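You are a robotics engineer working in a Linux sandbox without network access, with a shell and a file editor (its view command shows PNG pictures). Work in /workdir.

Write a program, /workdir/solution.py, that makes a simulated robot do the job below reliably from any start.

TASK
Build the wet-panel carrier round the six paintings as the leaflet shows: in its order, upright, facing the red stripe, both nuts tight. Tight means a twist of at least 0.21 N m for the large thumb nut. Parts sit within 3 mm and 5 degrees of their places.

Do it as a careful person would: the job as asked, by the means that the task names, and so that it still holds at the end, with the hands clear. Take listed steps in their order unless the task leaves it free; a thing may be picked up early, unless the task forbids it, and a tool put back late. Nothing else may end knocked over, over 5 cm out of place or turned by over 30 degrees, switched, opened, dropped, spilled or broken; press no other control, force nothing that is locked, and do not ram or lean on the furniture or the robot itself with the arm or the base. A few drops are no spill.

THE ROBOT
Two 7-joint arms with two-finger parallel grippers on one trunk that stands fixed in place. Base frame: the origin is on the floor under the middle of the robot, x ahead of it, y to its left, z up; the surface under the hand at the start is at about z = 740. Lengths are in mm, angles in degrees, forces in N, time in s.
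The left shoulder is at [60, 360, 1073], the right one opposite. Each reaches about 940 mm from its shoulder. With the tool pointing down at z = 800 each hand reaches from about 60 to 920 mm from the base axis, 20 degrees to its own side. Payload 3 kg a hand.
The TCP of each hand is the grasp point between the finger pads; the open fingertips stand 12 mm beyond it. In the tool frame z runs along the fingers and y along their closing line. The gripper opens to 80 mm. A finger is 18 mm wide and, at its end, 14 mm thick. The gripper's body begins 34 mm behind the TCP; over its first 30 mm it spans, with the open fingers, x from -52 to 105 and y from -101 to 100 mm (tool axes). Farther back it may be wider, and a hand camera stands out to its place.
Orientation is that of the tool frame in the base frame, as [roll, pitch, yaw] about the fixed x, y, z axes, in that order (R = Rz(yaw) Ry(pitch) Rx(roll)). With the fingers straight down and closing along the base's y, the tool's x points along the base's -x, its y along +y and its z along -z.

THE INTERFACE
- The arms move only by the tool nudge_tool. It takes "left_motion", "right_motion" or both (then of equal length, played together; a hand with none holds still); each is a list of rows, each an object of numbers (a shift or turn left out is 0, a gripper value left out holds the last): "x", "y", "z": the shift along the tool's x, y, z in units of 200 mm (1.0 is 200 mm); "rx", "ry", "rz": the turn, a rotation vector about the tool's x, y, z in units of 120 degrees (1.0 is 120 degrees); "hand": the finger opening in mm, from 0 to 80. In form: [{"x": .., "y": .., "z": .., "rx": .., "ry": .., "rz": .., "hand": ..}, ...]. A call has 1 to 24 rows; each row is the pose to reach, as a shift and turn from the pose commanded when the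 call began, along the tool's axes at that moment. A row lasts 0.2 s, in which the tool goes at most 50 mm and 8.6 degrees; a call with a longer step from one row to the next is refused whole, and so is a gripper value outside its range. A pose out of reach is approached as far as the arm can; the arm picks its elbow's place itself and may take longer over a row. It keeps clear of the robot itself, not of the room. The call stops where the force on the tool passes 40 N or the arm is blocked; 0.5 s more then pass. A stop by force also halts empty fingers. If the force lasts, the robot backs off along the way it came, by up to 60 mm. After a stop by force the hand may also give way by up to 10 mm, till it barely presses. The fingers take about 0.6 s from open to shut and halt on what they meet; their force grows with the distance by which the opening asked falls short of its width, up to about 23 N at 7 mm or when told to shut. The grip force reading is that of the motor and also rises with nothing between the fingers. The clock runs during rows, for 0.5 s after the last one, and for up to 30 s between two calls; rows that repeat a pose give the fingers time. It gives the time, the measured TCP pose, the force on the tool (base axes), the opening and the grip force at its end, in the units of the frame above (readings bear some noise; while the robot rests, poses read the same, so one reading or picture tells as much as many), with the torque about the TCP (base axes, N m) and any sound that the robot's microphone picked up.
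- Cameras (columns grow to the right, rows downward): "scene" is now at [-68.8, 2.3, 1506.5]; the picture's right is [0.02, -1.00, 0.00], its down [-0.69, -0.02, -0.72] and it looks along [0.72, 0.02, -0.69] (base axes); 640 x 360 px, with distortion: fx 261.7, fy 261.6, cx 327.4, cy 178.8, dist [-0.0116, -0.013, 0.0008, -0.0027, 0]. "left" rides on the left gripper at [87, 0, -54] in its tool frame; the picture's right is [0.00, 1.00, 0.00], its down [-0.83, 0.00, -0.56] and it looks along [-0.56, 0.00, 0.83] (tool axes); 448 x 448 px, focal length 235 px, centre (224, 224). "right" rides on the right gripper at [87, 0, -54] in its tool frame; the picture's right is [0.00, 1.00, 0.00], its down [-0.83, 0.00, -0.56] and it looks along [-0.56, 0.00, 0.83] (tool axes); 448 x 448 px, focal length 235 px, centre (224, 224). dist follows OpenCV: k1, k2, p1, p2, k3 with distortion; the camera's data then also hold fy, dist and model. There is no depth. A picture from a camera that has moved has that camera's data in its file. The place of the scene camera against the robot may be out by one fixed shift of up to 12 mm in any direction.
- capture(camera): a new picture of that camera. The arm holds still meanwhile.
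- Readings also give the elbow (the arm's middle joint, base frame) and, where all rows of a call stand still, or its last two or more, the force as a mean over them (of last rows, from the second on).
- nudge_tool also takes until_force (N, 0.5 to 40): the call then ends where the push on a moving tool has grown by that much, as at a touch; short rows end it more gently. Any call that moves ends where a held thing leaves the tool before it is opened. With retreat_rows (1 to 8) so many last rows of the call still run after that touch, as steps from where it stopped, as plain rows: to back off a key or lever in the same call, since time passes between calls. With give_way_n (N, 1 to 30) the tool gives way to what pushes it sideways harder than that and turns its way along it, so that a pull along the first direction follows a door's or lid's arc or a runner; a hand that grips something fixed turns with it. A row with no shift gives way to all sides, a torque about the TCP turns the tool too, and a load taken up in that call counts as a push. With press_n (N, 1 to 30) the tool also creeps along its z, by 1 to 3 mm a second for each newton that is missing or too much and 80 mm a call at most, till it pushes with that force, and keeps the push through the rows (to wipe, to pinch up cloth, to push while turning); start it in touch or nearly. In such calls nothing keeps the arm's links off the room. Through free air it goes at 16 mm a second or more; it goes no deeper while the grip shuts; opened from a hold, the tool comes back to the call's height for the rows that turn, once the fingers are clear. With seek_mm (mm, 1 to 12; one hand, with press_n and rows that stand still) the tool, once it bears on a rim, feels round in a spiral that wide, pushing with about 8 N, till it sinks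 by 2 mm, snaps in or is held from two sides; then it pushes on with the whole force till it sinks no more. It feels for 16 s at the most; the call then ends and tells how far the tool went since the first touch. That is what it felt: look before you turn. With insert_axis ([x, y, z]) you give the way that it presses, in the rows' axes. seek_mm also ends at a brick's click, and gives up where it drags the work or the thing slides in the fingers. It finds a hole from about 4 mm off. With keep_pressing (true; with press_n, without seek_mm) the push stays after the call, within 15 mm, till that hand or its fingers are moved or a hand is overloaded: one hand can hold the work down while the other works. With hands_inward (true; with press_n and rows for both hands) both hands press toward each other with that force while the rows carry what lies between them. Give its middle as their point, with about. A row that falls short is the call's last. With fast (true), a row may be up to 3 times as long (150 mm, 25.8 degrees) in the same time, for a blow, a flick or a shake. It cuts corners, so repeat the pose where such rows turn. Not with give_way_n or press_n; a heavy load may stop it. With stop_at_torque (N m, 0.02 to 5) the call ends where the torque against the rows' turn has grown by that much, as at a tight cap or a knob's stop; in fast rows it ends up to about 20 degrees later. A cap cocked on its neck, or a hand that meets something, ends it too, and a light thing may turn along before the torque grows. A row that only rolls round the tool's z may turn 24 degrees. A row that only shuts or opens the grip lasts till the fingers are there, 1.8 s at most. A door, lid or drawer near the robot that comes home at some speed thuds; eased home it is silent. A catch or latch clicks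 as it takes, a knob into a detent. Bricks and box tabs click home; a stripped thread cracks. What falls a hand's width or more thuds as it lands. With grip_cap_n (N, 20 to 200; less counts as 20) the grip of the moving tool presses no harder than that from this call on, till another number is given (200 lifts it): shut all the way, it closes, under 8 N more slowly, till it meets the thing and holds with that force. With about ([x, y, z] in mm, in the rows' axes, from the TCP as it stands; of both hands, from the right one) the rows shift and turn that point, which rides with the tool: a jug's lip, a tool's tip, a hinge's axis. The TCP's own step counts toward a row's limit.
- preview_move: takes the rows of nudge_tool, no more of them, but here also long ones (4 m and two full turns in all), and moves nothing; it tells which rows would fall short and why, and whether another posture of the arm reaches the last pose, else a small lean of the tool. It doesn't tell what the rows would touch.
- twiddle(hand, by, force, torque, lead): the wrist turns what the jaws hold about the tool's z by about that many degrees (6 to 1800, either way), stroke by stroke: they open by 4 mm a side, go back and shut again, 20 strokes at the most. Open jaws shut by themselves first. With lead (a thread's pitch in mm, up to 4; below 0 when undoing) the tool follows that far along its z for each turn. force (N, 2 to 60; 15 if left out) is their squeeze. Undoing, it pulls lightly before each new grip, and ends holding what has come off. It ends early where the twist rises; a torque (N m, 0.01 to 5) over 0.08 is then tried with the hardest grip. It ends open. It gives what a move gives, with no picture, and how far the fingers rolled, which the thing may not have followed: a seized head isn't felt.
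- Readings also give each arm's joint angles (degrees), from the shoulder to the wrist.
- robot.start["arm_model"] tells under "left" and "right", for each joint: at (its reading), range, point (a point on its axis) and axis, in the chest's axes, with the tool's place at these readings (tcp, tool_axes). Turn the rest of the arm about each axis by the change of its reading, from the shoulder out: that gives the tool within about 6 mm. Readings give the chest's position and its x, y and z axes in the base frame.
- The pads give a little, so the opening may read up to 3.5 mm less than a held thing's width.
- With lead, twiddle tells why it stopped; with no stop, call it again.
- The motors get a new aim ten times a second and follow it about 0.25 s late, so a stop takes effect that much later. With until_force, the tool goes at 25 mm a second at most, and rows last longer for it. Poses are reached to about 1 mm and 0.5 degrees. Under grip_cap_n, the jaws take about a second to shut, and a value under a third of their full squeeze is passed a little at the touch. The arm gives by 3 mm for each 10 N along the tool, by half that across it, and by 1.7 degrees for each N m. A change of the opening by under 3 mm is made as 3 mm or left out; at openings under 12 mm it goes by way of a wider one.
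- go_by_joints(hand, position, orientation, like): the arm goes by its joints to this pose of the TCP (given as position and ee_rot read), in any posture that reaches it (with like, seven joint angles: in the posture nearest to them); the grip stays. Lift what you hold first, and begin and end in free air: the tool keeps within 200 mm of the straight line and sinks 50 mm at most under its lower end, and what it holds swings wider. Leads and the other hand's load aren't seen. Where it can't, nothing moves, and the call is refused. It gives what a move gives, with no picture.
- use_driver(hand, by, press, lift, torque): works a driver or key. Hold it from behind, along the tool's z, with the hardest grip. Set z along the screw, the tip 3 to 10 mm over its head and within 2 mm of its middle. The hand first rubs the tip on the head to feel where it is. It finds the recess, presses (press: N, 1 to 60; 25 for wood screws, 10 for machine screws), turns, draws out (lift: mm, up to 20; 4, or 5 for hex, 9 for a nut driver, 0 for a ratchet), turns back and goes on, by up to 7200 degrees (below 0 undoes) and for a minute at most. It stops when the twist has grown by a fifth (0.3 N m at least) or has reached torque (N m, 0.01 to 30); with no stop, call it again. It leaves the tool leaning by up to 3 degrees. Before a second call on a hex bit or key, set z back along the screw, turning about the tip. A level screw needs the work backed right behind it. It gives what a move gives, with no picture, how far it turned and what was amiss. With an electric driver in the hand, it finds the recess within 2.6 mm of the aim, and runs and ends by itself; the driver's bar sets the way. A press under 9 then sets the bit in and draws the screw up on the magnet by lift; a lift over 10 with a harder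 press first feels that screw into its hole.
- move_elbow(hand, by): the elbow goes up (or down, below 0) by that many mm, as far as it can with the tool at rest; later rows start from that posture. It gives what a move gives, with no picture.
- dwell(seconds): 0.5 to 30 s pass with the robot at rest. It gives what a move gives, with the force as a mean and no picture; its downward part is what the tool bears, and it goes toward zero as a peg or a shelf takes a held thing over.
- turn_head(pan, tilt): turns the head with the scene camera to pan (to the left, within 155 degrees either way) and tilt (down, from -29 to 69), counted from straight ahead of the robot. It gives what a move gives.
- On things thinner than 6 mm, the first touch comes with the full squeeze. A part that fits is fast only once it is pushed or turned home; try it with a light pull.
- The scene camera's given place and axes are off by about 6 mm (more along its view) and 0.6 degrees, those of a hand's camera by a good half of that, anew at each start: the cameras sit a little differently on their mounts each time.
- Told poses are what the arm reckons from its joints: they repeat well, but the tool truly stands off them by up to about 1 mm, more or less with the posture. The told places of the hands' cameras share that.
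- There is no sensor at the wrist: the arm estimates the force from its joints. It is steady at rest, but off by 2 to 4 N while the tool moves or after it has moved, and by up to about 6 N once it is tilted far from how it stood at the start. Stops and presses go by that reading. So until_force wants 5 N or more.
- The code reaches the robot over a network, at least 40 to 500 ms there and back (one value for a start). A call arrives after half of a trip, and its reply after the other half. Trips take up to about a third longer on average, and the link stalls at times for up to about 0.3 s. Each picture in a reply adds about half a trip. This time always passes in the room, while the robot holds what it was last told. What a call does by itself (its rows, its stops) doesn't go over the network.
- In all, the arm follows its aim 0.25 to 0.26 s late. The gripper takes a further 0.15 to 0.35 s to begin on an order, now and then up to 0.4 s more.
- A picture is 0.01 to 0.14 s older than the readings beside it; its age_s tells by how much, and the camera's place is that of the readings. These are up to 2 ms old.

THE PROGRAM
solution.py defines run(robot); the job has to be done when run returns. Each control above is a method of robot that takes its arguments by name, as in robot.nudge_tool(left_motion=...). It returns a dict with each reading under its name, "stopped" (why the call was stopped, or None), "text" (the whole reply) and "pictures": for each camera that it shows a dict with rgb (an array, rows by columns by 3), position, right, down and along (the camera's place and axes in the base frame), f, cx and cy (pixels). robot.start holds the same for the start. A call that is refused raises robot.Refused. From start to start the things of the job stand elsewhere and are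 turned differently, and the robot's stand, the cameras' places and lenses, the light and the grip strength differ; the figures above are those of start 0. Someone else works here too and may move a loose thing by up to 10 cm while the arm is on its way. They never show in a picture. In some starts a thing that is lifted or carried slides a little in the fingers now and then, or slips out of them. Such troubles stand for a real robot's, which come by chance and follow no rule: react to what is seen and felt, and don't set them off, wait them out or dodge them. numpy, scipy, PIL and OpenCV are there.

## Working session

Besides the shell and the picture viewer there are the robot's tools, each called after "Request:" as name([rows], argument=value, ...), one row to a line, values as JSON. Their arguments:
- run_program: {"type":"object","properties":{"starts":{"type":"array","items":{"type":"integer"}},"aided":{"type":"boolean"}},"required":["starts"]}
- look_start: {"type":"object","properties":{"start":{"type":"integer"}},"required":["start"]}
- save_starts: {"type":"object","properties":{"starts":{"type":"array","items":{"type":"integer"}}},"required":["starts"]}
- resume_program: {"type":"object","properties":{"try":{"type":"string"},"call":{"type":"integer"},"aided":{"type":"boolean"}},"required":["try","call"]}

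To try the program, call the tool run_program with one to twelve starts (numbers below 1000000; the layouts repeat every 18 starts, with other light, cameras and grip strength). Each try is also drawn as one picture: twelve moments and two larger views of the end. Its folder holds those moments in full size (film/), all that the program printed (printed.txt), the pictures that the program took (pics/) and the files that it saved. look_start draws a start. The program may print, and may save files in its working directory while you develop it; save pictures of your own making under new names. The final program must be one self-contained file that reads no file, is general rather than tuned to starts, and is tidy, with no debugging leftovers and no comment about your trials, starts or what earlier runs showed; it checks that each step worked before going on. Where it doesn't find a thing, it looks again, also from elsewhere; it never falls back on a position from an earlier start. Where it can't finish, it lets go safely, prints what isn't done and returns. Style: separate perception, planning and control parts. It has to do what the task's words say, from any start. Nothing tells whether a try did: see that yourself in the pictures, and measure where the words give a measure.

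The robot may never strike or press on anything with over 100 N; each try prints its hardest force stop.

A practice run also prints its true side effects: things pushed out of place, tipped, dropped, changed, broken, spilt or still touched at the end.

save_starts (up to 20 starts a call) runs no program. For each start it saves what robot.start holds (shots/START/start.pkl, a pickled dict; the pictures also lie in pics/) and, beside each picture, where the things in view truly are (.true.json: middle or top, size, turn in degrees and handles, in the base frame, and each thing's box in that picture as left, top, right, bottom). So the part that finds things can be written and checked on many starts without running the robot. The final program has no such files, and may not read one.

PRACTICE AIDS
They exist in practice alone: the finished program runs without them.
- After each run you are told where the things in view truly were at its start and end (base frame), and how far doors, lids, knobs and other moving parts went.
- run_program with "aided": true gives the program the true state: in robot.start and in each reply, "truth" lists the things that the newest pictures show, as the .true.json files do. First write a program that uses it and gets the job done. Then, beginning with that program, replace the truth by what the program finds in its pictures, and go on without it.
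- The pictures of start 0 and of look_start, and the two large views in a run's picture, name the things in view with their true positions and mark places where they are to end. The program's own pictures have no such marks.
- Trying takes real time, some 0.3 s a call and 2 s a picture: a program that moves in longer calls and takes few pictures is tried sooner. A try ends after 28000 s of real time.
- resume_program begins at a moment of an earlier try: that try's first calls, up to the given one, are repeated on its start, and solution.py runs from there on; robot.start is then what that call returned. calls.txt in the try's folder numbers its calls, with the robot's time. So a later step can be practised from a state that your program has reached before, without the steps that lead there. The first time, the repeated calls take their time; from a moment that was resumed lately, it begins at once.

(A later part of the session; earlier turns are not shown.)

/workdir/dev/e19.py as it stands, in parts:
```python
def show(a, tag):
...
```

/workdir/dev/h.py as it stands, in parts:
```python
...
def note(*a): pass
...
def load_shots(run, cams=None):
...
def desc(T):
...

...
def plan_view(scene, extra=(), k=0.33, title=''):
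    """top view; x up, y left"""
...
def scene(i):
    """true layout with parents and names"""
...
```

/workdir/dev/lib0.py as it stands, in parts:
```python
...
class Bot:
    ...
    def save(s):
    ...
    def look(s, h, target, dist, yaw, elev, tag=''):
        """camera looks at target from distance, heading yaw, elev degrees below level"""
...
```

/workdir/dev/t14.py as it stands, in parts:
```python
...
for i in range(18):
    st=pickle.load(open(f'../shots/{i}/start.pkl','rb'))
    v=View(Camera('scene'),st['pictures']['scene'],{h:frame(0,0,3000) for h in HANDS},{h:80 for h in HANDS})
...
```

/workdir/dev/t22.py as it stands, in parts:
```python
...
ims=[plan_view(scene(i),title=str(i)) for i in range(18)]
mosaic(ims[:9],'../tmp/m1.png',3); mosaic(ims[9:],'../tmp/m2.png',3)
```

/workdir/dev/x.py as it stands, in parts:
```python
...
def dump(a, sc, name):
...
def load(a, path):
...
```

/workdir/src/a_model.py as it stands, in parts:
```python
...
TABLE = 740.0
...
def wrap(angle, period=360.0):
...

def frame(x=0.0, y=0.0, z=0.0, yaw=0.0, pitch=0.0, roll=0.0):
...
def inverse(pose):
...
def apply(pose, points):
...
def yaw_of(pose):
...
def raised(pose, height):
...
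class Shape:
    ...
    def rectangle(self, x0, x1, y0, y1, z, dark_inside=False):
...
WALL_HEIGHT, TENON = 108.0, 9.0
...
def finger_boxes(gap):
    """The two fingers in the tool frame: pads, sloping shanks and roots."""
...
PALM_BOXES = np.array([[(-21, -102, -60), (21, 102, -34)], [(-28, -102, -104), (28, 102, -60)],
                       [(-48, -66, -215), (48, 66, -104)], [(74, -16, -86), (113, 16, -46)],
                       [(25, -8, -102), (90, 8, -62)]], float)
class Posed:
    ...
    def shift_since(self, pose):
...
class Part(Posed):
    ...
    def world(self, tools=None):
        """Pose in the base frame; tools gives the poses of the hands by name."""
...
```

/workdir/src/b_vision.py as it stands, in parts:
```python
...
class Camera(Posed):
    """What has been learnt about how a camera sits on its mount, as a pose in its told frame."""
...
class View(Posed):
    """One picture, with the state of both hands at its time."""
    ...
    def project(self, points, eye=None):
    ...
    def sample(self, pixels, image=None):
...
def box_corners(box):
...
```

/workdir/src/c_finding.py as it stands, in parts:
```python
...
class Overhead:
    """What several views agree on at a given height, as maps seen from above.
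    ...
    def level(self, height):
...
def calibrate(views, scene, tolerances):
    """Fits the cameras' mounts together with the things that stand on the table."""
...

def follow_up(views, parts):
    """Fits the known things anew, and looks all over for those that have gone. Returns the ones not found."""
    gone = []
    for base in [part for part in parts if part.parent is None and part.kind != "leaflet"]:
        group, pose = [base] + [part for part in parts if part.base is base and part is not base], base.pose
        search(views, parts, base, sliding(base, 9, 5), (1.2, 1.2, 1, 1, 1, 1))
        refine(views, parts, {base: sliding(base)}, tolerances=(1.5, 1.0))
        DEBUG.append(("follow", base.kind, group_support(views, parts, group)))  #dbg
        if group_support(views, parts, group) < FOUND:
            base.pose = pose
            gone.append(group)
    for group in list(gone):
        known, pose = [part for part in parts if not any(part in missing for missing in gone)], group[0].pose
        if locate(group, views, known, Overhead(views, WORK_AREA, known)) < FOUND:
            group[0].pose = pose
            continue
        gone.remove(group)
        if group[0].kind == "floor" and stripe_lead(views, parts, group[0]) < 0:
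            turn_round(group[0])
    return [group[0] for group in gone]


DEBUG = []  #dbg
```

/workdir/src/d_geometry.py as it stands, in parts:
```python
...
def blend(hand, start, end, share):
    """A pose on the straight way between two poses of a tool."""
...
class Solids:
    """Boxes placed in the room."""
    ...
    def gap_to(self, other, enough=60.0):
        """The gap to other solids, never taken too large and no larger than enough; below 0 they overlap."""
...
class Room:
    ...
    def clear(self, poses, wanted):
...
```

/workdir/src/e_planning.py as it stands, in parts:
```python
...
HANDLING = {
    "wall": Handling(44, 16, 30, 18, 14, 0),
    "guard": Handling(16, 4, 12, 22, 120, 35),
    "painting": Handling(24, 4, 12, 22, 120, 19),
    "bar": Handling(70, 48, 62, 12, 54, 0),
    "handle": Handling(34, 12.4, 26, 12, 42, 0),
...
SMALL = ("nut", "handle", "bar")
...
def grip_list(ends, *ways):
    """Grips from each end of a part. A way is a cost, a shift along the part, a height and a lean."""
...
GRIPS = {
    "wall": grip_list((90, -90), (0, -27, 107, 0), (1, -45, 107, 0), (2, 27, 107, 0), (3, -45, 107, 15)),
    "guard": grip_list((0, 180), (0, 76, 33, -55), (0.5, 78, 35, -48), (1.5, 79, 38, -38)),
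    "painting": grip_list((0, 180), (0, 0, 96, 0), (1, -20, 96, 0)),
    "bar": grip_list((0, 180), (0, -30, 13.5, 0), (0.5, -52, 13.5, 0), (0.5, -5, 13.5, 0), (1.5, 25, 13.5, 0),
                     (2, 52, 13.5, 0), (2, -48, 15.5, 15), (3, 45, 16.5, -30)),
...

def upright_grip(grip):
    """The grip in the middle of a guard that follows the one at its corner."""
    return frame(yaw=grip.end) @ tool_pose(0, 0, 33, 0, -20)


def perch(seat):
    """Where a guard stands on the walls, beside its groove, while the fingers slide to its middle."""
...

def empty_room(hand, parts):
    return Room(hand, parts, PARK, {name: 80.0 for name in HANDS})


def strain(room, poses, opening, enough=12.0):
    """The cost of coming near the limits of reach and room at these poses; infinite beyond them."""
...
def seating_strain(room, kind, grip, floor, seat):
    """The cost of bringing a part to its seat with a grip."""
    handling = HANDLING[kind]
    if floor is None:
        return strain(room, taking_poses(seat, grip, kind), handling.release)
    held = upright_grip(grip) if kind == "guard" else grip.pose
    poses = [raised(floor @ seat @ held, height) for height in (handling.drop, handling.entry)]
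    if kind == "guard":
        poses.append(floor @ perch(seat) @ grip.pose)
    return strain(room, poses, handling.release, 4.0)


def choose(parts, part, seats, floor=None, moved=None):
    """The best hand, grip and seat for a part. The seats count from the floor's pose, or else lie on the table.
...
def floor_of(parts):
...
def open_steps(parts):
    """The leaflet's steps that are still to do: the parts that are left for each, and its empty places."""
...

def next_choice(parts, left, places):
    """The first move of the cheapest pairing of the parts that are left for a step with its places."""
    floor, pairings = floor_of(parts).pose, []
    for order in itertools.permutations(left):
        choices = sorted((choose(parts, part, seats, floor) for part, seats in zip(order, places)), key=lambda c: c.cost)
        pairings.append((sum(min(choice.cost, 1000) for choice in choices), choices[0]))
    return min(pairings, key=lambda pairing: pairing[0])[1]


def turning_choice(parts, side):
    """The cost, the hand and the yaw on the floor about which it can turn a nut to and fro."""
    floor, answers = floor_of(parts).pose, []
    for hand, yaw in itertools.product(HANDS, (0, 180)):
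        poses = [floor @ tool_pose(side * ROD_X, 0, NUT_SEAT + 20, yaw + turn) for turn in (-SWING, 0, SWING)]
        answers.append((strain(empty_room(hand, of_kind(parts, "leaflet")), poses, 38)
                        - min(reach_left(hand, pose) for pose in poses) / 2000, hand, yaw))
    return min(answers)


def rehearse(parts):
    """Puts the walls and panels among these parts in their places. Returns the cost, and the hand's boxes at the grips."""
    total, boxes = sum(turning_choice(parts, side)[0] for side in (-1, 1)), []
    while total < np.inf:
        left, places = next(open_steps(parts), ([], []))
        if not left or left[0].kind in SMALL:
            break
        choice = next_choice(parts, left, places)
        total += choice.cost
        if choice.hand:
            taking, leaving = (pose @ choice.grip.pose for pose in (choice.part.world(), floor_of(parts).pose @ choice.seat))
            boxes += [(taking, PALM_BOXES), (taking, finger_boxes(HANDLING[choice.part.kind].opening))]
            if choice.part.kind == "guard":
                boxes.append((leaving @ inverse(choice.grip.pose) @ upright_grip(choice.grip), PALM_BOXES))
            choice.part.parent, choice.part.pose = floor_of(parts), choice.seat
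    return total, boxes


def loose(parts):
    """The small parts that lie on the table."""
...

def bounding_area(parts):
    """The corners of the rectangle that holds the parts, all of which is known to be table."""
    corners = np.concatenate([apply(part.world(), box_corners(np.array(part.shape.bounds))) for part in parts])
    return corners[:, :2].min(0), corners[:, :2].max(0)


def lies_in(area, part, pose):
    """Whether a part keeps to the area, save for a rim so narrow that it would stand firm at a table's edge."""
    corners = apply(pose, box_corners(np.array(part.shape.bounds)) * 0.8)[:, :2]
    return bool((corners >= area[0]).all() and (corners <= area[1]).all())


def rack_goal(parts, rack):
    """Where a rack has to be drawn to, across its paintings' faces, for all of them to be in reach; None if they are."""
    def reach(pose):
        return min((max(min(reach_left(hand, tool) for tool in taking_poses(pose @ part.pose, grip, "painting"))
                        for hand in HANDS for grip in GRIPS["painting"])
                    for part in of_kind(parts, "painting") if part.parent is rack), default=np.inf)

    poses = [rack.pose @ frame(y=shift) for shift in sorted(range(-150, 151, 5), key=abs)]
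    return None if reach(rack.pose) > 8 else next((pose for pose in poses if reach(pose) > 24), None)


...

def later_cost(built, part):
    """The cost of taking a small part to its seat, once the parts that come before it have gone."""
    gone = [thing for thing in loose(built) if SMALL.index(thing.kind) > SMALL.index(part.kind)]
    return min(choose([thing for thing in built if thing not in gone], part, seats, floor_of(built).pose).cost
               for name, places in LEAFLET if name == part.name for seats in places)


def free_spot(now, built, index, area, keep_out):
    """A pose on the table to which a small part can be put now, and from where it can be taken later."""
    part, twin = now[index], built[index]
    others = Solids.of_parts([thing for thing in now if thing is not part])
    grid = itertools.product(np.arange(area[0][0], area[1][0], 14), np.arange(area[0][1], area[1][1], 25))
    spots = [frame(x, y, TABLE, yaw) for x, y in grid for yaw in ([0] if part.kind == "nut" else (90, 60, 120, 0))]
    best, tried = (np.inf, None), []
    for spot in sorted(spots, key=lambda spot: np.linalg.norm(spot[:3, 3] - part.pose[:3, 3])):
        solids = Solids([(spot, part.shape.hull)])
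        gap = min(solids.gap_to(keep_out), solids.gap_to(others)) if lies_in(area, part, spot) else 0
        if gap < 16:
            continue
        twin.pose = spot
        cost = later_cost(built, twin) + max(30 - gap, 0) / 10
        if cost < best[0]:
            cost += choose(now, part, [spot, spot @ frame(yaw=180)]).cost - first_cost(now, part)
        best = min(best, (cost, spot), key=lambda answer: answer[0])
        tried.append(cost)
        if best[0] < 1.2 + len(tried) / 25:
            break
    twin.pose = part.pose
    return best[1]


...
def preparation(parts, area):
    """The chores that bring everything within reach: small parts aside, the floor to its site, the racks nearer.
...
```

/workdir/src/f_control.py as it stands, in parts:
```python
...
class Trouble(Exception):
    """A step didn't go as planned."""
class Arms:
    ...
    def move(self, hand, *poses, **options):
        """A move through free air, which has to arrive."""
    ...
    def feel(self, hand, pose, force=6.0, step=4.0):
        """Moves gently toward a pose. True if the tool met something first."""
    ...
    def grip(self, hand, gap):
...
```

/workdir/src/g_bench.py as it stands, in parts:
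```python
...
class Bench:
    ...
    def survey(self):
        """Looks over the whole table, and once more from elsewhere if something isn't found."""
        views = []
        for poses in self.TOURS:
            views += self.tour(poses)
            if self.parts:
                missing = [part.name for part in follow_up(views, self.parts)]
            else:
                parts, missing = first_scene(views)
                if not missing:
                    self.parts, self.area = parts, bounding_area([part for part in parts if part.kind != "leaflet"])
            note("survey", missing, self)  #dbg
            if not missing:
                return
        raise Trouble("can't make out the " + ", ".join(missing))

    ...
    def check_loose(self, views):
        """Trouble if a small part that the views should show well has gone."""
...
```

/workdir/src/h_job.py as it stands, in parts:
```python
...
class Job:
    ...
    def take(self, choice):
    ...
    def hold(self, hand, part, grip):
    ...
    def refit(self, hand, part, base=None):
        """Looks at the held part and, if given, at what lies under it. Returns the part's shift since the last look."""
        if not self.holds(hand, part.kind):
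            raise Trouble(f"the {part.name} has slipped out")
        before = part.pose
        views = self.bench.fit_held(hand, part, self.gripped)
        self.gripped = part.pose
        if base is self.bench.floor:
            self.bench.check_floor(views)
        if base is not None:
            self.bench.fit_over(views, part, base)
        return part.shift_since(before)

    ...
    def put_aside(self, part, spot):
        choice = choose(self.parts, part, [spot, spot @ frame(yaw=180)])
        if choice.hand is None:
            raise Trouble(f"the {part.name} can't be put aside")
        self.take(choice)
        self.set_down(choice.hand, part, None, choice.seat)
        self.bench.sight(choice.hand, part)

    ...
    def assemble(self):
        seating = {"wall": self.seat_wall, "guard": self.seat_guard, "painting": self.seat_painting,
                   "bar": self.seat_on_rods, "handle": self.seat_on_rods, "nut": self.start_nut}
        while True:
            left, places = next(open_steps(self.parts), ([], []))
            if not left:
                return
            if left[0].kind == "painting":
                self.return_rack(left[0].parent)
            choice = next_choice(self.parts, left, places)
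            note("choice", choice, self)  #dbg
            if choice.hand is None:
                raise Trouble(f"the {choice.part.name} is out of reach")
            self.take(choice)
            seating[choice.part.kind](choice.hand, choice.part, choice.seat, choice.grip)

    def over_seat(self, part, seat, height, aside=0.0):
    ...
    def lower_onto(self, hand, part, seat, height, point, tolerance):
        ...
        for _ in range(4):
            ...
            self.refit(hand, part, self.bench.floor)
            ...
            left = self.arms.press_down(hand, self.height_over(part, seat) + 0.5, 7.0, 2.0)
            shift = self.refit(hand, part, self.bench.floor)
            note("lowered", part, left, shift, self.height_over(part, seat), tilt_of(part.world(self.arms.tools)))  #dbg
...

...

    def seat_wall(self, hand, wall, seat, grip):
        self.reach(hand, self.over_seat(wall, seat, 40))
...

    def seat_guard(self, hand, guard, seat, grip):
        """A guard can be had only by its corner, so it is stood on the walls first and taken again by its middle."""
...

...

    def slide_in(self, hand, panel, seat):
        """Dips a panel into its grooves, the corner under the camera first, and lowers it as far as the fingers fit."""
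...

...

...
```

```bash
cd /workdir; python - <<'EOF'
import re
p='src/e_planning.py'; s=open(p).read()
s=s.replace('''    "guard": grip_list((0, 180), (0, 76, 33, -55), (0.5, 78, 35, -48), (1.5, 79, 38, -38)),''',
'''    "guard": grip_list((0, 180), (0, 0, 33, -20), (1, 76, 33, -55), (1.5, 78, 35, -48), (2.5, 79, 38, -38)),''')
old=s[s.index('def upright_grip(grip):'):s.index('def empty_room(')]
s=s.replace(old,'''def middle_grip(grip):
    """The grip on a guard's middle that faces the same way as another grip."""
    return next(middle for middle in GRIPS["guard"] if middle.end == grip.end)


''')
s=s.replace('''    held = upright_grip(grip) if kind == "guard" else grip.pose
    poses = [raised(floor @ seat @ held, height) for height in (handling.drop, handling.entry)]
    if kind == "guard":
        poses.append(floor @ perch(seat) @ grip.pose)
    return strain(room, poses, handling.release, 4.0)
''','''    tool = floor @ seat @ (middle_grip(grip) if kind == "guard" else grip).pose
    return strain(room, [raised(tool, height) for height in (handling.drop, handling.entry)], handling.release, 4.0)
''')
s=s.replace('''            taking, leaving = (pose @ choice.grip.pose for pose in (choice.part.world(), floor_of(parts).pose @ choice.seat))
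            boxes += [(taking, PALM_BOXES), (taking, finger_boxes(HANDLING[choice.part.kind].opening))]
            if choice.part.kind == "guard":
                boxes.append((leaving @ inverse(choice.grip.pose) @ upright_grip(choice.grip), PALM_BOXES))
''','''            taking = choice.part.world() @ choice.grip.pose
            boxes += [(taking, PALM_BOXES), (taking, finger_boxes(HANDLING[choice.part.kind].opening))]
''')
s=s.replace('''def rack_goal(parts, rack):''','''def perch(parts, area, choice):
    """A free place on the table where a guard can stand while the fingers slide from its corner to its middle, or None."""
    guard, room = choice.part, empty_room(choice.hand, [part for part in parts if part is not choice.part])
    start, corner, middle = guard.world(), choice.grip.pose, middle_grip(choice.grip).pose
    grid = itertools.product(np.arange(area[0][0], area[1][0], 15), np.arange(area[0][1], area[1][1], 30), range(-90, 91, 15))
    spots = sorted((np.hypot(x - start[0, 3], y - start[1, 3]) / 200 + abs(turn) / 60, x, y, turn) for x, y, turn in grid)
    best = (np.inf, None)
    for cost, x, y, turn in spots:
        spot = frame(x, y, TABLE, yaw_of(start) + turn)
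        if cost > best[0]:
            break
        if lies_in(area, guard, spot) and Solids([(spot, guard.shape.hull)]).gap_to(room.things) > 20:
            poses = [spot @ corner, blend(choice.hand, spot @ corner, spot @ middle, 0.5), spot @ middle]
            cost += strain(room, poses + [raised(pose, 40) for pose in poses[::2]], HANDLING["guard"].opening, 20.0)
            best = min(best, (cost, spot), key=lambda answer: answer[0])
    return best[1]


def rack_goal(parts, rack):''')
open(p,'w').write(s)

p='src/h_job.py'; s=open(p).read()
old=s[s.index('    def seat_guard('):s.index('    def slide_in(')]
s=s.replace(old,'''    def take_guard(self, choice):
        """In its rack a guard can be had only by a corner. It is stood on the table and taken again by its middle."""
        arms, hand, guard, middle = self.arms, choice.hand, choice.part, middle_grip(choice.grip)
        if choice.grip is middle:
            return self.take(choice)
        spot = perch(self.parts, self.bench.area, choice)
        note("perch", spot[:2, 3], yaw_of(spot))  #dbg
        if spot is None:
            raise Trouble("there is no room to stand the guard")
        self.take(choice)
        self.reach(hand, raised(spot, 30) @ inverse(guard.pose))
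        self.bench.check_loose(self.refit(hand, guard)[0])
        arms.move(hand, raised(spot, 5) @ inverse(guard.pose), step=10.0)
        arms.feel(hand, raised(spot, -1) @ inverse(guard.pose), 6.0, 1.5)
        arms.grip(hand, 13)
        guard.parent, guard.pose = self.origin = None, spot
        arms.move(hand, spot @ middle.pose, step=12.0, turn=4.0)
        arms.grip(hand, 0)
        self.hold(hand, guard, middle.pose)
        arms.move(hand, raised(arms.aims[hand], 15), step=10.0)
        self.refit(hand, guard)

    def seat_panel(self, hand, panel, seat):
        self.reach(hand, self.over_seat(panel, seat, WALL_HEIGHT + 20))
        self.refit(hand, panel, self.bench.floor)
        self.slide_in(hand, panel, seat)

''')
s=s.replace('"guard": self.seat_guard, "painting": self.seat_painting','"guard": self.seat_panel, "painting": self.seat_panel')
s=s.replace('''            self.take(choice)
            seating[choice.part.kind](choice.hand, choice.part, choice.seat, choice.grip)''','''            (self.take_guard if choice.part.kind == "guard" else self.take)(choice)
            seating[choice.part.kind](choice.hand, choice.part, choice.seat)''')
s=s.replace('seat, grip):','seat):')
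s=s.replace('''"""Looks at the held part and, if given, at what lies under it. Returns the part's shift since the last look."""''',
 '''"""Looks at the held part and, if given, at what lies under it. Returns the views and the part's shift in the fingers."""''')
s=s.replace('        return part.shift_since(before)','        return views, part.shift_since(before)')
s=s.replace('shift = self.refit(','_, shift = self.refit(')
open(p,'w').write(s)
EOF
grep -n "upright_grip\|perch" src/*.py dev/t24.py; cat dev/t24.py; cat dev/par.sh; cat dev/h.py | head -40
```

```text
src/e_planning.py:185:def perch(parts, area, choice):
src/h_job.py:271:        spot = perch(self.parts, self.bench.area, choice)
src/h_job.py:272:        note("perch", spot[:2, 3], yaw_of(spot))  #dbg
from h import *
import time
for i in map(int,sys.argv[1:]):
    sc=scene(i); area=bounding_area([p for p in sc if p.kind!='leaflet']); t=time.time(); DEBUG.clear()
    ch=preparation(sc,area); fl=floor_of(sc)
    print(i,'t%.0f'%(time.time()-t),None if ch is None else [(c.part.name,np.round([*(c.goal-c.part.pose)[:2,3],wrap(yaw_of(c.goal)-yaw_of(c.part.pose))]).astype(int).tolist()) for c in ch],' '.join('%.0f/%d/%.0f'%(d[1],d[3],d[4]) for d in DEBUG[:12]),flush=True)
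    Image.fromarray(plan_view(sc,[(c.goal,c.part.shape.hull,(0,200,200)) for c in ch or []],title=str(i))).save(f'../tmp/p{i}.png')
#!/bin/bash
cd /workdir/dev; export OMP_NUM_THREADS=1 OPENBLAS_NUM_THREADS=1
python "$@" 0 1 2 3 4 5 6 7 8 > ../tmp/o1 2>&1 &
python "$@" 9 10 11 12 13 14 15 16 17 > ../tmp/o2 2>&1; wait; cat ../tmp/o1 ../tmp/o2
"""offline helpers"""
import pickle, glob, os, sys
import numpy as np
_src = ''.join(open(f).read() for f in sorted(glob.glob('/workdir/src/[a-z]_*.py')))
def note(*a): pass
exec(compile(_src, 'all', 'exec'), globals())
from PIL import Image, ImageDraw
np.set_printoptions(precision=2, suppress=True, linewidth=200)

def tool_from(rd, h):
    T = frame(*rd[h + '_position'], *rd[h + '_ee_rot'][::-1]); return T

def load_shots(run, cams=None):
    cams = cams or {n: Camera(n) for n in ('left', 'right', 'scene')}
    S = pickle.load(open(f'{run}/shots.pkl', 'rb')); V = []
    for tag, cam, rep in S:
        rd = rep.get('readings')
        tools = {h: tool_from(rd, h) if rd else frame(0, 0, 3000) for h in HANDS}
        gaps = {h: rd[h + '_finger_gap'] if rd else 80 for h in HANDS}
        v = View(cams[cam], rep['pictures'][cam], tools, gaps); v.tag = tag; v.truth = rep.get('truth'); V.append(v)
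    return V, cams

def scene_from_truth(T):
    kinds = {'carrier floor': 'floor', 'grooved end wall': 'wall', 'plywood guard': 'guard', 'landscape painting': 'painting', 'clamping bar': 'bar', 'carrying handle': 'handle', 'large thumb nut': 'nut'}
    out = []; seen = set()
    for t in T:
        key = (t['name'], tuple(t['centre']))
        if t['name'] not in kinds or key in seen: continue
        seen.add(key); k = kinds[t['name']]
        z = t['foot_top_z'][0] + (TENON if k == 'wall' else 0)
        p = Part(k, frame(t['centre'][0], t['centre'][1], z, t['yaw'])); out.append(p)
        if k == 'wall': out.append(Part('stand', frame(t['centre'][0], t['centre'][1], TABLE, t['yaw'])))
        if k == 'guard': out.append(Part('rack', p.pose @ frame(0, -SLOT_Y[0], -SLOT_FLOOR)))
    return out

def overlay(view, scene, parts=None, scale=2, crop=None, found=True):
    im = np.clip(view.rgb, 0, 255).astype(np.uint8).copy()
    edge = cv2.Canny((view.free * 255).astype(np.uint8), 50, 100) > 0
    im[edge] = (255, 0, 255)
    im = cv2.resize(im, None, fx=scale, fy=scale, interpolation=cv2.INTER_CUBIC)
```

```bash
cd /workdir; sed -n 40,100p dev/h.py; cd dev; cat > t28.py <<'EOF'
from h import *
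ims=[]
for i in (9,0,5,13,2,7):
    st=pickle.load(open(f'../shots/{i}/start.pkl','rb'))
    v=View(Camera('scene'),st['pictures']['scene'],{},{})
    xs,ys=np.meshgrid(np.arange(1400,200,-3.),np.arange(900,-900,-3.),indexing='ij')
    P=np.stack([xs,ys,np.full(xs.shape,TABLE)],-1)
    im=np.clip(v.sample(v.project(P)[0]),0,255).astype(np.uint8).copy()
    sc=scene(i); lo,hi=bounding_area([p for p in sc if p.kind!='leaflet'])
    f=lambda x,y:(int((900-y)/3),int((1400-x)/3))
    cv2.rectangle(im,f(*lo),f(*hi),(255,0,0),1); cv2.putText(im,str(i),(5,20),0,.7,(255,255,0),2)
    ims.append(im)
Image.fromarray(np.vstack([np.hstack(ims[:3]),np.hstack(ims[3:])])).save('../tmp/m1.png')
EOF
python t28.py
```

```text
    im = cv2.resize(im, None, fx=scale, fy=scale, interpolation=cv2.INTER_CUBIC)
    parts = scene if parts is None else parts
    if parts:
        e = Edges(view, parts, scene, 3)
        if len(e.pixel):
            f, s = e.nearest(np.zeros(len(e.pixel)), 1.0)
            for p, n, ff, ss, w in zip(e.pixel, e.normal, f, s, e.weight):
                t = np.array([n[1], -n[0]]) * 2.0
                ok = ss > 0.4 and abs(ff) < 0.9
                col = (0, 255, 0) if ok else (255, 0, 0) if ss > 0.4 else (0, 0, 255)
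                if w <= 0.151: col = (0, 255, 255)
                a, b = ((p - t + .5) * scale - .5) * 16, ((p + t + .5) * scale - .5) * 16
                cv2.line(im, tuple(a.astype(int).tolist()), tuple(b.astype(int).tolist()), col, 1, cv2.LINE_AA, 4)
    if view.camera.name != 'scene': im = im[::-1, ::-1]
    if crop: im = im[crop[1] * scale:crop[3] * scale, crop[0] * scale:crop[2] * scale]
    return np.ascontiguousarray(im)

def mosaic(ims, out, cols=2, labels=None):
    h = max(i.shape[0] for i in ims); w = max(i.shape[1] for i in ims)
    M = np.zeros((h * ((len(ims) + cols - 1) // cols), w * cols, 3), np.uint8)
    for j, i in enumerate(ims):
        i = np.ascontiguousarray(i)
        if labels: cv2.putText(i, str(labels[j]), (4, 14), cv2.FONT_HERSHEY_SIMPLEX, 0.5, (255, 255, 0), 1, cv2.LINE_AA)
        M[h * (j // cols):h * (j // cols) + i.shape[0], w * (j % cols):w * (j % cols) + i.shape[1]] = i
    Image.fromarray(M).save(out)

def desc(T):
    e = Rotation.from_matrix(T[:3, :3]).as_euler('xyz', degrees=True)
    return '(%.1f %.1f %.1f | yaw %.2f p %.2f r %.2f)' % (*T[:3, 3], e[2], e[1], e[0])

def edge_report(views, scene, part, select, axis, tol=2.5, label=''):
    """least-squares offset (mm) along a local axis of the pieces chosen by select(local points, normals)"""
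    A = []; B = []
    for v in views:
        e = Edges(v, [part], scene, 8)
        if not len(e.pixel): continue
        f, s = e.nearest(np.zeros(len(e.pixel)), tol)
        J = e.jacobian(e.misfit()[1], part)[:, :3]
        ax = axis(e.local) if callable(axis) else np.array(axis, float)
        j = (J * ax).sum(1)
        m = select(e.local) & (s > 0.5) & (e.weight > 0.16) & (abs(j) > 0.5 * np.linalg.norm(J, axis=1))
        A += list(j[m]); B += list(f[m])
    A = np.array(A); B = np.array(B)
    if len(A): print('%-22s n=%3d median %.2f  iqr %.2f' % (label, len(A), np.median(B / A), np.subtract(*np.percentile(B / A, [75, 25]))))
    else: print(label, 'none')

def truth_scene(start):
    from truth import things
    return scene_from_truth(things(start % 18))

def load_state(path, cams):
    d = pickle.load(open(path, 'rb')); sc = [Part(k, p, par, n) for k, p, par, n in d['parts']]
    for p in sc:
        if isinstance(p.parent, int): p.parent = sc[p.parent]
    for k, p in d['cams'].items(): cams[k].pose = p
    return sc

def plan_view(scene, extra=(), k=0.33, title=''):
    """top view; x up, y left"""
    im = np.full((int(800 * k), int(1400 * k), 3), 255, np.uint8)
    px = lambda P: np.c_[(740 - P[:, 1]) * k, (1080 - P[:, 0]) * k]
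```

View /workdir/tmp/m1.png

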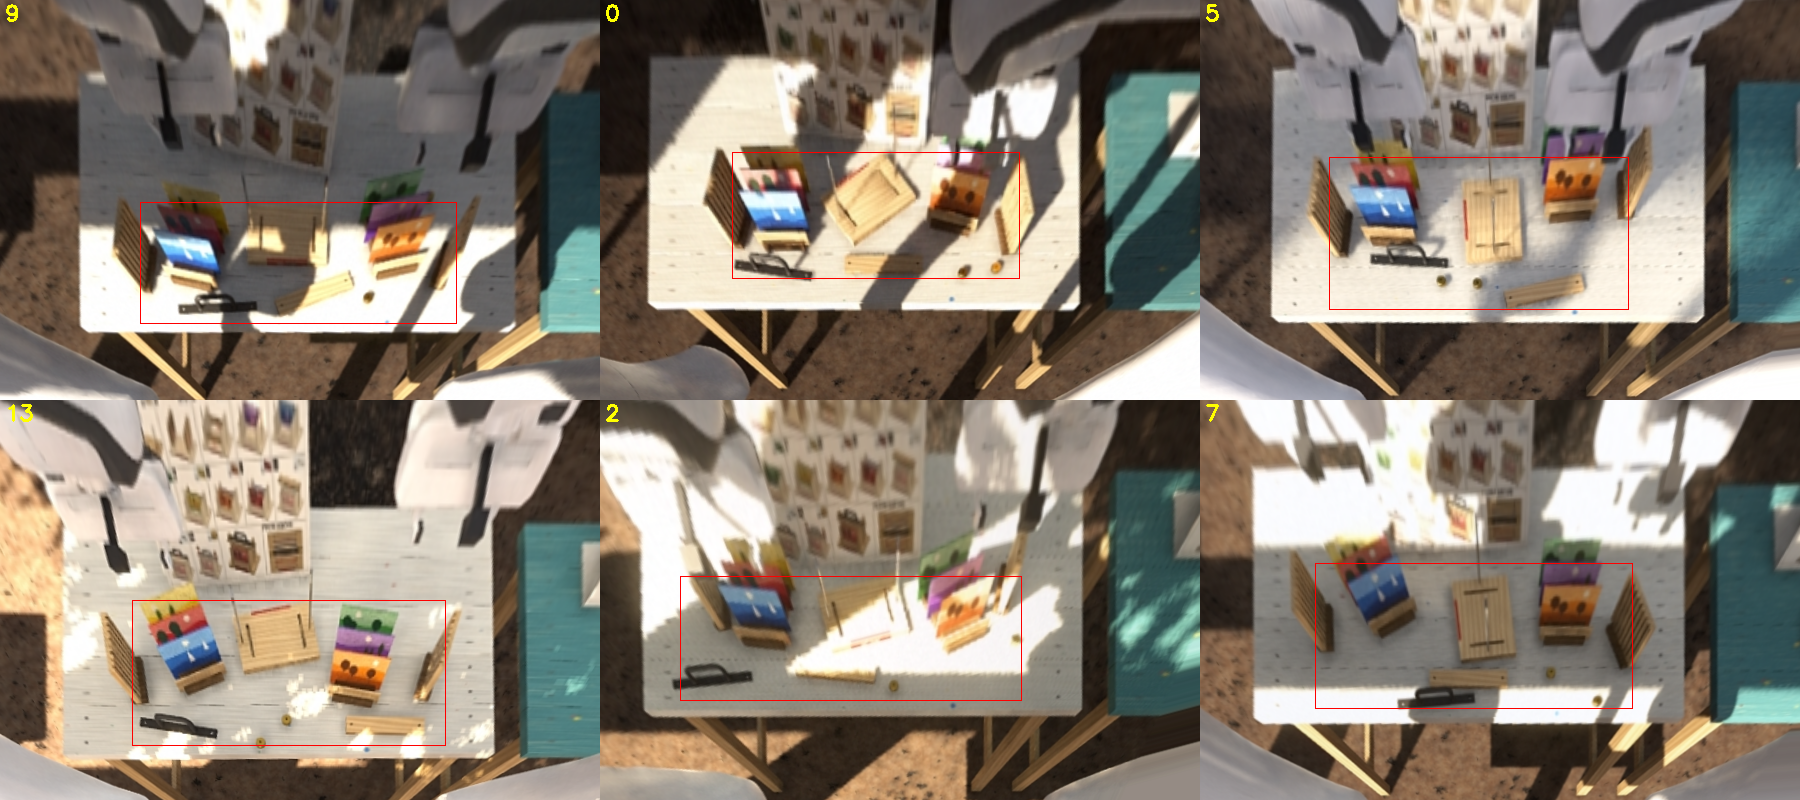

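```bash
cd /workdir/dev; cat > t29.py <<'EOF'
from h import *
import time
for i in map(int,sys.argv[1:]):
    sc=scene(i); area=bounding_area([p for p in sc if p.kind!='leaflet']); t=time.time(); DEBUG.clear()
    ch=preparation(sc,area); fl=floor_of(sc); t1=time.time()-t
    msg=[]; extra=[]
    if ch is not None:
        for c in ch: c.part.pose=c.goal
        while True:
            left,places=next(open_steps(sc),([],[]))
            if not left: break
            c=next_choice(sc,left,places)
            if c.hand is None: msg.append('FAIL '+c.part.name); break
            if c.part.kind=='guard':
                t=time.time(); sp=perch(sc,area,c)
                msg.append('%s g%.1f '%(c.hand[0],c.grip.cost)+('None' if sp is None else '%d/%d'%(np.linalg.norm((sp-c.part.world())[:2,3]),wrap(yaw_of(sp)-yaw_of(c.part.world())))+' t%.1f'%(time.time()-t)))
                if sp is not None: extra.append((sp,c.part.shape.hull,(255,0,255)))
            c.part.parent,c.part.pose=fl,c.seat
            if len(extra)==2 and c.part.kind=='guard': Image.fromarray(plan_view(sc,extra,title=str(i))).save(f'../tmp/p{i}.png')
    print(i,'t%.0f'%t1,None if ch is None else [c.part.name for c in ch],msg,flush=True)
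EOF
./par.sh t29.py; cat t25.py
```

```text
0 t12 None []
1 t47 [] ['r g1.0 96/0 t0.1', 'l g1.0 136/0 t0.2', 'FAIL nut']
2 t7 ['bar', 'floor'] ['r g1.0 91/0 t0.1', 'l g1.0 256/45 t0.8']
3 t7 ['handle'] ['l g1.0 138/0 t0.1', 'r g1.0 87/0 t0.0']
4 t19 ['bar', 'nut', 'floor'] ['r g1.0 85/-30 t0.1', 'l g1.0 133/0 t0.1']
5 t2 ['floor', 'rack'] ['r g1.0 130/0 t0.1', 'l g1.0 129/0 t0.1']
6 t5 ['floor', 'rack'] ['r g1.0 155/0 t0.1', 'l g1.0 208/15 t0.4']
7 t16 ['handle', 'bar', 'floor', 'rack'] ['r g1.0 164/0 t0.1', 'l g1.0 198/0 t0.2']
8 t5 ['bar', 'floor', 'rack'] ['r g1.0 94/0 t0.1', 'l g2.5 170/0 t0.1']
9 t15 [] ['r g1.0 122/0 t0.0', 'l g1.0 232/15 t0.3']
10 t31 ['bar', 'floor'] ['r g1.0 112/0 t0.1', 'l g1.0 132/0 t0.0']
11 t8 ['bar', 'floor'] ['r g1.0 146/0 t0.1', 'l g1.0 112/0 t1.5']
12 t22 ['bar', 'nut', 'floor', 'rack'] ['l g1.0 135/0 t0.1', 'r g1.0 232/0 t0.2']
13 t4 ['handle'] ['r g1.0 254/0 t0.3', 'l g1.0 196/-15 t0.6']
14 t4 ['floor'] ['r g1.0 93/0 t0.1', 'l g1.0 170/0 t0.1']
15 t13 [] ['r g1.0 144/0 t0.1', 'l g1.0 129/-15 t0.5']
16 t13 [] ['r g1.0 193/15 t0.3', 'l g1.0 168/0 t0.1']
17 t3 ['floor'] ['l g1.0 356/15 t1.0', 'r g1.0 121/0 t0.1']
from h import *
import h
def why(sc):
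    parts=copy.deepcopy(sc); parts=[p for p in parts if p.kind not in SMALL]
    print(' turning',[turning_choice(parts,s) for s in(-1,1)])
    while True:
        left,places=next(open_steps(parts),([],[]))
        if not left: break
        c=next_choice(parts,left,places)
        if c.hand is None:
            print(' FAIL',c.part.name,desc(c.part.world()))
            for hand in HANDS:
                room=empty_room(hand,[t for t in parts if t is not c.part])
                for g in GRIPS[c.part.kind]:
                    P=taking_poses(c.part.world(),g,c.part.kind)
                    r=min(reach_left(hand,p) for p in P)
                    if r<-20: continue
                    o=[]
                    for seats in places:
                        for seat in seats:
                            H=HANDLING[c.part.kind]; held=upright_grip(g) if c.part.kind=='guard' else g.pose; F=floor_of(parts).pose
                            Q=[raised(F@seat@held,x) for x in (H.drop,H.entry)]+([F@perch(seat)@g.pose] if c.part.kind=='guard' else [])
                            o.append(' '.join('%.0f/%.0f'%(reach_left(hand,q),room.spare(q,H.release,False)) for q in Q))
                    print('   ',hand,g.end,g.cost,'take %.0f/%.0f'%(r,min(room.spare(p,HANDLING[c.part.kind].opening,False) for p in P)),o)
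            return
        print(' ',c.part.name,c.hand,'%.1f'%c.cost,end=';'); c.part.parent,c.part.pose=floor_of(parts),c.seat
for i,d in ((13,(0,0,0)),(14,(0,0,0)),(1,(-20,0,0))):
    sc=scene(i); f=floor_of(sc); f.pose=frame(*d[:2])@f.pose@frame(yaw=d[2]); print(i); why(sc)
```

```bash
cd /workdir; python - <<'EOF'
p='src/e_planning.py'; s=open(p).read()
old=s[s.index('def later_cost('):s.index('def free_spot(')]
s=s.replace(old,'''def later_cost(built, part):
    """The cost of taking a small part to the place that falls to it, once the parts that come before it have gone."""
    there = [thing for thing in built if thing not in loose(built) or SMALL.index(thing.kind) <= SMALL.index(part.kind)]
    left, places = next(step for step in open_steps(built) if part in step[0])
    return next(choice.cost for choice in pairing(there, left, places) if choice.part is part)


''')
old=s[s.index('def next_choice('):s.index('def turning_choice(')]
s=s.replace(old,'''def pairing(parts, left, places):
    """The cheapest way to share out the places of a step among the parts that are left for it."""
    floor = floor_of(parts).pose
    ways = [[choose(parts, part, seats, floor) for part, seats in zip(order, places)] for order in itertools.permutations(left)]
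    return min(ways, key=lambda choices: sum(min(choice.cost, 1000) for choice in choices))


def next_choice(parts, left, places):
    return min(pairing(parts, left, places), key=lambda choice: choice.cost)


''')
open(p,'w').write(s)
EOF
cd dev; cat > t25.py <<'EOF'
from h import *
import h
sc=scene(0); area=bounding_area([p for p in sc if p.kind!='leaflet']); print(area)
orig=h.free_spot
def fs(now,built,index,area,keep):
    r=orig(now,built,index,area,keep); print('    spot',now[index].name,None if r is None else desc(r)); return r
h.free_spot=fs
oc=h.clearing
def cl(parts,area,goals,sweep):
    print('site',[(p.name,desc(g)) for p,g in goals]); r=oc(parts,area,goals,sweep); print('  ->',r[0]); return r
h.clearing=cl
preparation(sc,area)
Image.fromarray(plan_view(sc,[],k=0.7)).save('../tmp/m1.png')
EOF
python t25.py | head -50
```

```text
(array([ 565.01, -358.95]), array([942.1 , 503.07]))
site [('rack', '(753.3 -166.0 740.0 | yaw -104.00 p 0.00 r 0.00)')]
  -> inf
site [('floor', '(686.0 36.0 740.0 | yaw 167.00 p 0.00 r 0.00)'), ('rack', '(753.3 -166.0 740.0 | yaw -104.00 p 0.00 r 0.00)')]
  -> inf
site [('floor', '(666.0 61.0 740.0 | yaw 87.00 p 0.00 r 0.00)'), ('rack', '(753.3 -166.0 740.0 | yaw -104.00 p 0.00 r 0.00)')]
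    spot bar None
  -> inf
site [('floor', '(646.0 86.0 740.0 | yaw 87.00 p 0.00 r 0.00)'), ('rack', '(753.3 -166.0 740.0 | yaw -104.00 p 0.00 r 0.00)')]
    spot bar None
  -> inf
site [('floor', '(666.0 61.0 740.0 | yaw 102.00 p 0.00 r 0.00)'), ('rack', '(753.3 -166.0 740.0 | yaw -104.00 p 0.00 r 0.00)')]
    spot bar None
  -> inf
site [('floor', '(686.0 61.0 740.0 | yaw 167.00 p 0.00 r 0.00)'), ('rack', '(753.3 -166.0 740.0 | yaw -104.00 p 0.00 r 0.00)')]
    spot bar None
  -> inf
site [('floor', '(666.0 86.0 740.0 | yaw 87.00 p 0.00 r 0.00)'), ('rack', '(753.3 -166.0 740.0 | yaw -104.00 p 0.00 r 0.00)')]
    spot bar None
  -> inf
site [('floor', '(706.0 36.0 740.0 | yaw 167.00 p 0.00 r 0.00)'), ('rack', '(753.3 -166.0 740.0 | yaw -104.00 p 0.00 r 0.00)')]
  -> inf
site [('floor', '(686.0 61.0 740.0 | yaw 87.00 p 0.00 r 0.00)'), ('rack', '(753.3 -166.0 740.0 | yaw -104.00 p 0.00 r 0.00)')]
    spot bar None
  -> inf
site [('floor', '(666.0 86.0 740.0 | yaw 102.00 p 0.00 r 0.00)'), ('rack', '(753.3 -166.0 740.0 | yaw -104.00 p 0.00 r 0.00)')]
    spot bar None
  -> inf
site [('floor', '(686.0 61.0 740.0 | yaw 152.00 p 0.00 r 0.00)'), ('rack', '(753.3 -166.0 740.0 | yaw -104.00 p 0.00 r 0.00)')]
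    spot bar None
  -> inf
```

View /workdir/tmp/m1.png

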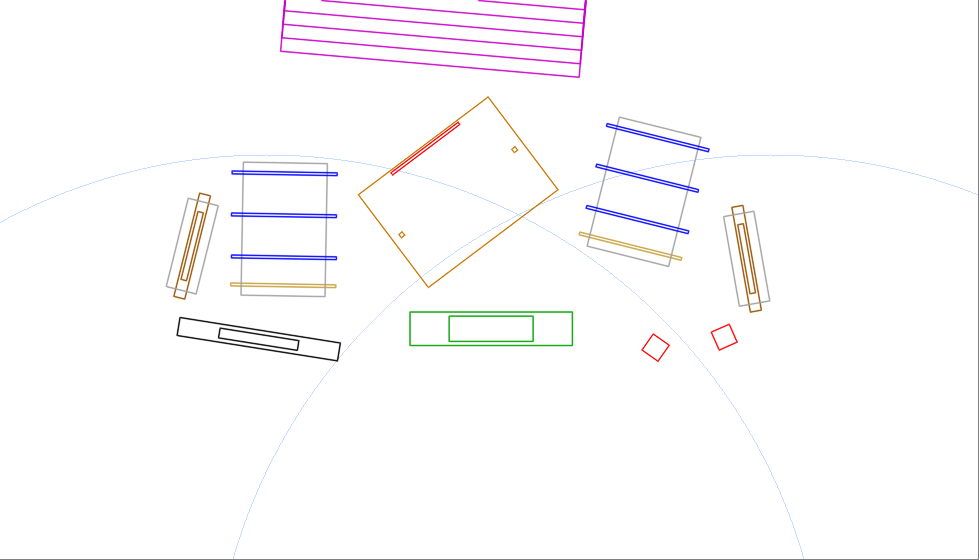

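```bash
cd /workdir; cat dev/t27.py; for d in runs/0[23]*; do [ -f $d/shots.pkl ] && echo -n "$(basename $d):$(ls $d/pics | wc -l) "; done
```

```text
from h import *
import time
V,cams=load_shots(sys.argv[1]); t=time.time()
parts,doubts=first_scene(V[:12]); print(doubts,time.time()-t)
for d in DEBUG:
    if d[0] not in('colours','details'): print(d[0],np.round([a[0] for a in d[1]],2))
    elif d[0]=='details': print(d)
for p in parts: print(p.name,desc(p.world()))
DEBUG.clear(); print(follow_up(V[:12],parts),[(d[1],round(d[2],2)) for d in DEBUG])
020_start3:0 021_start3:72 022_start3:66 023_start3:66 024_start3:38 025_start3:42 026_start3:52 027_start3:102 028_start3:52 029_start3:38 030_start3:44 031_start13:6 032_start13:36 033_start0:28 033_start1:28 033_start2:28 033_start3:28 033_start4:28 033_start5:28 033_start6:28 033_start7:28 033_start8:28 034_start10:28 034_start11:28 034_start12:28 034_start13:28 034_start14:28 034_start15:28 034_start16:28 034_start17:28 034_start9:28 035_start13:22 036_start13:6 037_start13:6 038_start9:30 039_start9:116 ls: cannot access 'runs/020_start3/pics': No such file or directory
```

```bash
cd /workdir/dev; cat > t30.py <<'EOF'
from h import *
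for i in map(int,sys.argv[1:]):
    run=glob.glob(f'../runs/03[34]_start{i}')[0]
    V,cams=load_shots(run); V=[v for v in V if v.camera.name!='scene'][:12]
    sc=scene(i); calibrate(V,sc,(7,5,4,3,2,1))
    low,high=bounding_area([p for p in sc if p.kind!='leaflet'])
    o=Overhead(V,((low[0]-201,low[1]),(low[0]+21,high[1])),sc)
    L=-o.level(0)[...,0]; pr=np.percentile(L,35,axis=1); pm=L.mean(1)
    pk=[k for k in range(1,len(pr)-1) if pr[k]>=pr[k-1] and pr[k]>pr[k+1] and pm[k]>.04]
    print(i,len(V),'low %.0f'%low[0],[('%.0f'%(o.low[0]+3*k),round(float(pr[k]),2),round(float(pm[k]),2)) for k in pk],flush=True)
EOF
./par.sh t30.py
```

```text
0 10 low 565 [('499', 0.34, 0.34)]
1 10 low 434 [('401', 0.43, 0.44)]
2 10 low 499 [('352', 0.0, 0.04), ('451', 0.35, 0.36)]
3 10 low 406 [('349', 0.5, 0.49)]
4 10 low 467 [('428', 0.01, 0.07), ('449', 0.39, 0.4)]
5 10 low 471 [('450', 0.44, 0.45)]
6 10 low 424 [('400', 0.57, 0.56)]
7 10 low 473 [('449', 0.4, 0.41)]
8 10 low 454 [('451', 0.38, 0.39)]
9 10 low 428 [('401', 0.56, 0.54)]
10 10 low 517 [('499', 0.28, 0.29)]
11 10 low 405 [('399', 0.46, 0.48)]
12 10 low 487 [('370', 0.01, 0.06), ('433', 0.05, 0.07), ('448', 0.35, 0.37)]
13 10 low 363 [('195', 0.0, 0.1), ('351', 0.37, 0.38)]
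14 10 low 357 [('192', -0.0, 0.08), ('351', 0.46, 0.47)]
15 10 low 390 [('348', 0.51, 0.5)]
16 10 low 314 [('194', 0.0, 0.09), ('299', 0.34, 0.37)]
17 10 low 405 [('399', 0.4, 0.42)]
```

```bash
cd /workdir; python - <<'EOF'
p='src/e_planning.py'; s=open(p).read()
old=s[s.index('def bounding_area('):s.index('def lies_in(')]
s=s.replace(old,'')
open(p,'w').write(s)
p='src/c_finding.py'; s=open(p).read()
s=s.replace('''def follow_up(views, parts):''','''def table_area(views, parts):
    """The corners of a rectangle that is all table: that round the parts, widened to the table's edges where they show."""
    corners = np.concatenate([apply(part.world(), box_corners(np.array(part.shape.bounds)))[:, :2]
                              for part in parts if part.kind != "leaflet"])
    inner = np.array([corners.min(0), corners.max(0)])
    area = inner.copy()
    for side, axis in ((0, 0), (0, 1), (1, 1)):
        outward, strip = 2 * side - 1, inner.copy()
        strip[:, axis] = np.sort(inner[side, axis] + outward * np.array([-15, 285]))
        lines = Overhead(views, strip, parts).level(0)[..., 0] * (2 * axis - 1)
        edges = strip[0, axis] + Overhead.CELL * np.flatnonzero(np.percentile(lines, 35, axis=1 - axis) > 0.15)
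        if len(edges):
            area[side, axis] = outward * max((outward * edges).min() - 15, outward * inner[side, axis])
    return area


def follow_up(views, parts):''')
open(p,'w').write(s)
p='src/g_bench.py'; s=open(p).read()
s=s.replace('''bounding_area([part for part in parts if part.kind != "leaflet"])''','table_area(views, parts)')
open(p,'w').write(s)
EOF
cd dev; cat > t30.py <<'EOF'
from h import *
for i in map(int,sys.argv[1:]):
    run=glob.glob(f'../runs/03[34]_start{i}')[0]
    V,cams=load_shots(run); V=[v for v in V if v.camera.name!='scene'][:12]
    sc=scene(i); calibrate(V,sc,(7,5,4,3,2,1))
    a=table_area(V,sc); print(i,np.round(table_area([],sc).ravel()) if 0 else '',np.round(a.ravel()),flush=True); pickle.dump(a,open(f'../tmp/area{i}.pkl','wb'))
EOF
./par.sh t30.py; sed -i "s/area=bounding_area(\[p for p in sc if p.kind!='leaflet'\])/area=pickle.load(open(f'..\/tmp\/area{i}.pkl','rb'))/" t24.py t29.py; ./par.sh t29.py
```

```text
0  [ 517. -535.  943.  734.]
1  [ 419. -533.  848.  735.]
2  [ 466. -533.  871.  735.]
3  [ 367. -633.  758.  634.]
4  [ 467. -484.  897.  781.]
5  [ 465. -583.  928.  683.]
6  [ 418. -635.  870.  634.]
7  [ 464. -533.  911.  733.]
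8  [ 454. -532.  919.  732.]
9  [ 419. -634.  793.  634.]
10  [ 517. -434.  958.  832.]
11  [ 405. -432.  850.  833.]
12  [ 466. -532.  885.  732.]
13  [ 363. -583.  799.  682.]
14  [ 357. -582.  826.  682.]
15  [ 366. -433.  783.  833.]
16  [ 314. -586.  762.  682.]
17  [ 405. -533.  853.  734.]
0 t15 ['bar', 'floor', 'rack'] ['l g1.0 173/0 t0.1', 'r g1.0 168/15 t0.2']
1 t80 [] ['r g1.0 95/0 t0.1', 'l g1.0 137/0 t0.2', 'FAIL nut']
2 t7 ['bar', 'floor'] ['r g1.0 87/0 t0.1', 'l g1.0 223/0 t0.4']
3 t9 ['handle'] ['l g1.0 155/0 t0.1', 'r g1.0 87/0 t0.0']
4 t27 ['bar', 'nut', 'floor'] ['r g1.0 124/0 t0.1', 'l g1.0 129/0 t0.1']
5 t2 ['floor', 'rack'] ['r g1.0 116/0 t0.1', 'l g1.0 127/0 t0.1']
6 t5 ['floor', 'rack'] ['r g1.0 168/0 t0.1', 'l g1.0 195/15 t0.4']
7 t27 ['handle', 'bar', 'floor', 'rack'] ['r g1.0 94/-15 t0.1', 'l g1.0 127/0 t0.1']
8 t8 ['bar', 'floor', 'rack'] ['r g1.0 96/0 t0.1', 'l g2.5 170/0 t0.2']
9 t17 [] ['r g1.0 109/0 t0.0', 'l g1.0 184/0 t0.1']
10 t46 ['bar', 'floor'] ['r g1.0 159/0 t0.1', 'l g1.0 138/0 t0.1']
11 t8 ['bar', 'floor'] ['r g1.0 110/15 t0.1', 'l g1.0 153/0 t0.1']
12 t27 ['bar', 'nut', 'floor', 'rack'] ['l g1.0 131/0 t0.1', 'r g1.0 176/0 t0.1']
13 t4 ['handle'] ['r g1.0 253/0 t0.3', 'l g1.0 223/0 t0.4']
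14 t4 ['floor'] ['r g1.0 93/0 t0.1', 'l g1.0 157/0 t0.1']
15 t16 [] ['r g1.0 138/0 t0.1', 'l g1.0 162/0 t0.1']
16 t17 [] ['r g1.0 181/0 t0.2', 'l g1.0 160/0 t0.1']
17 t3 ['floor'] ['l g1.0 286/0 t0.8', 'r g1.0 122/0 t0.1']
```

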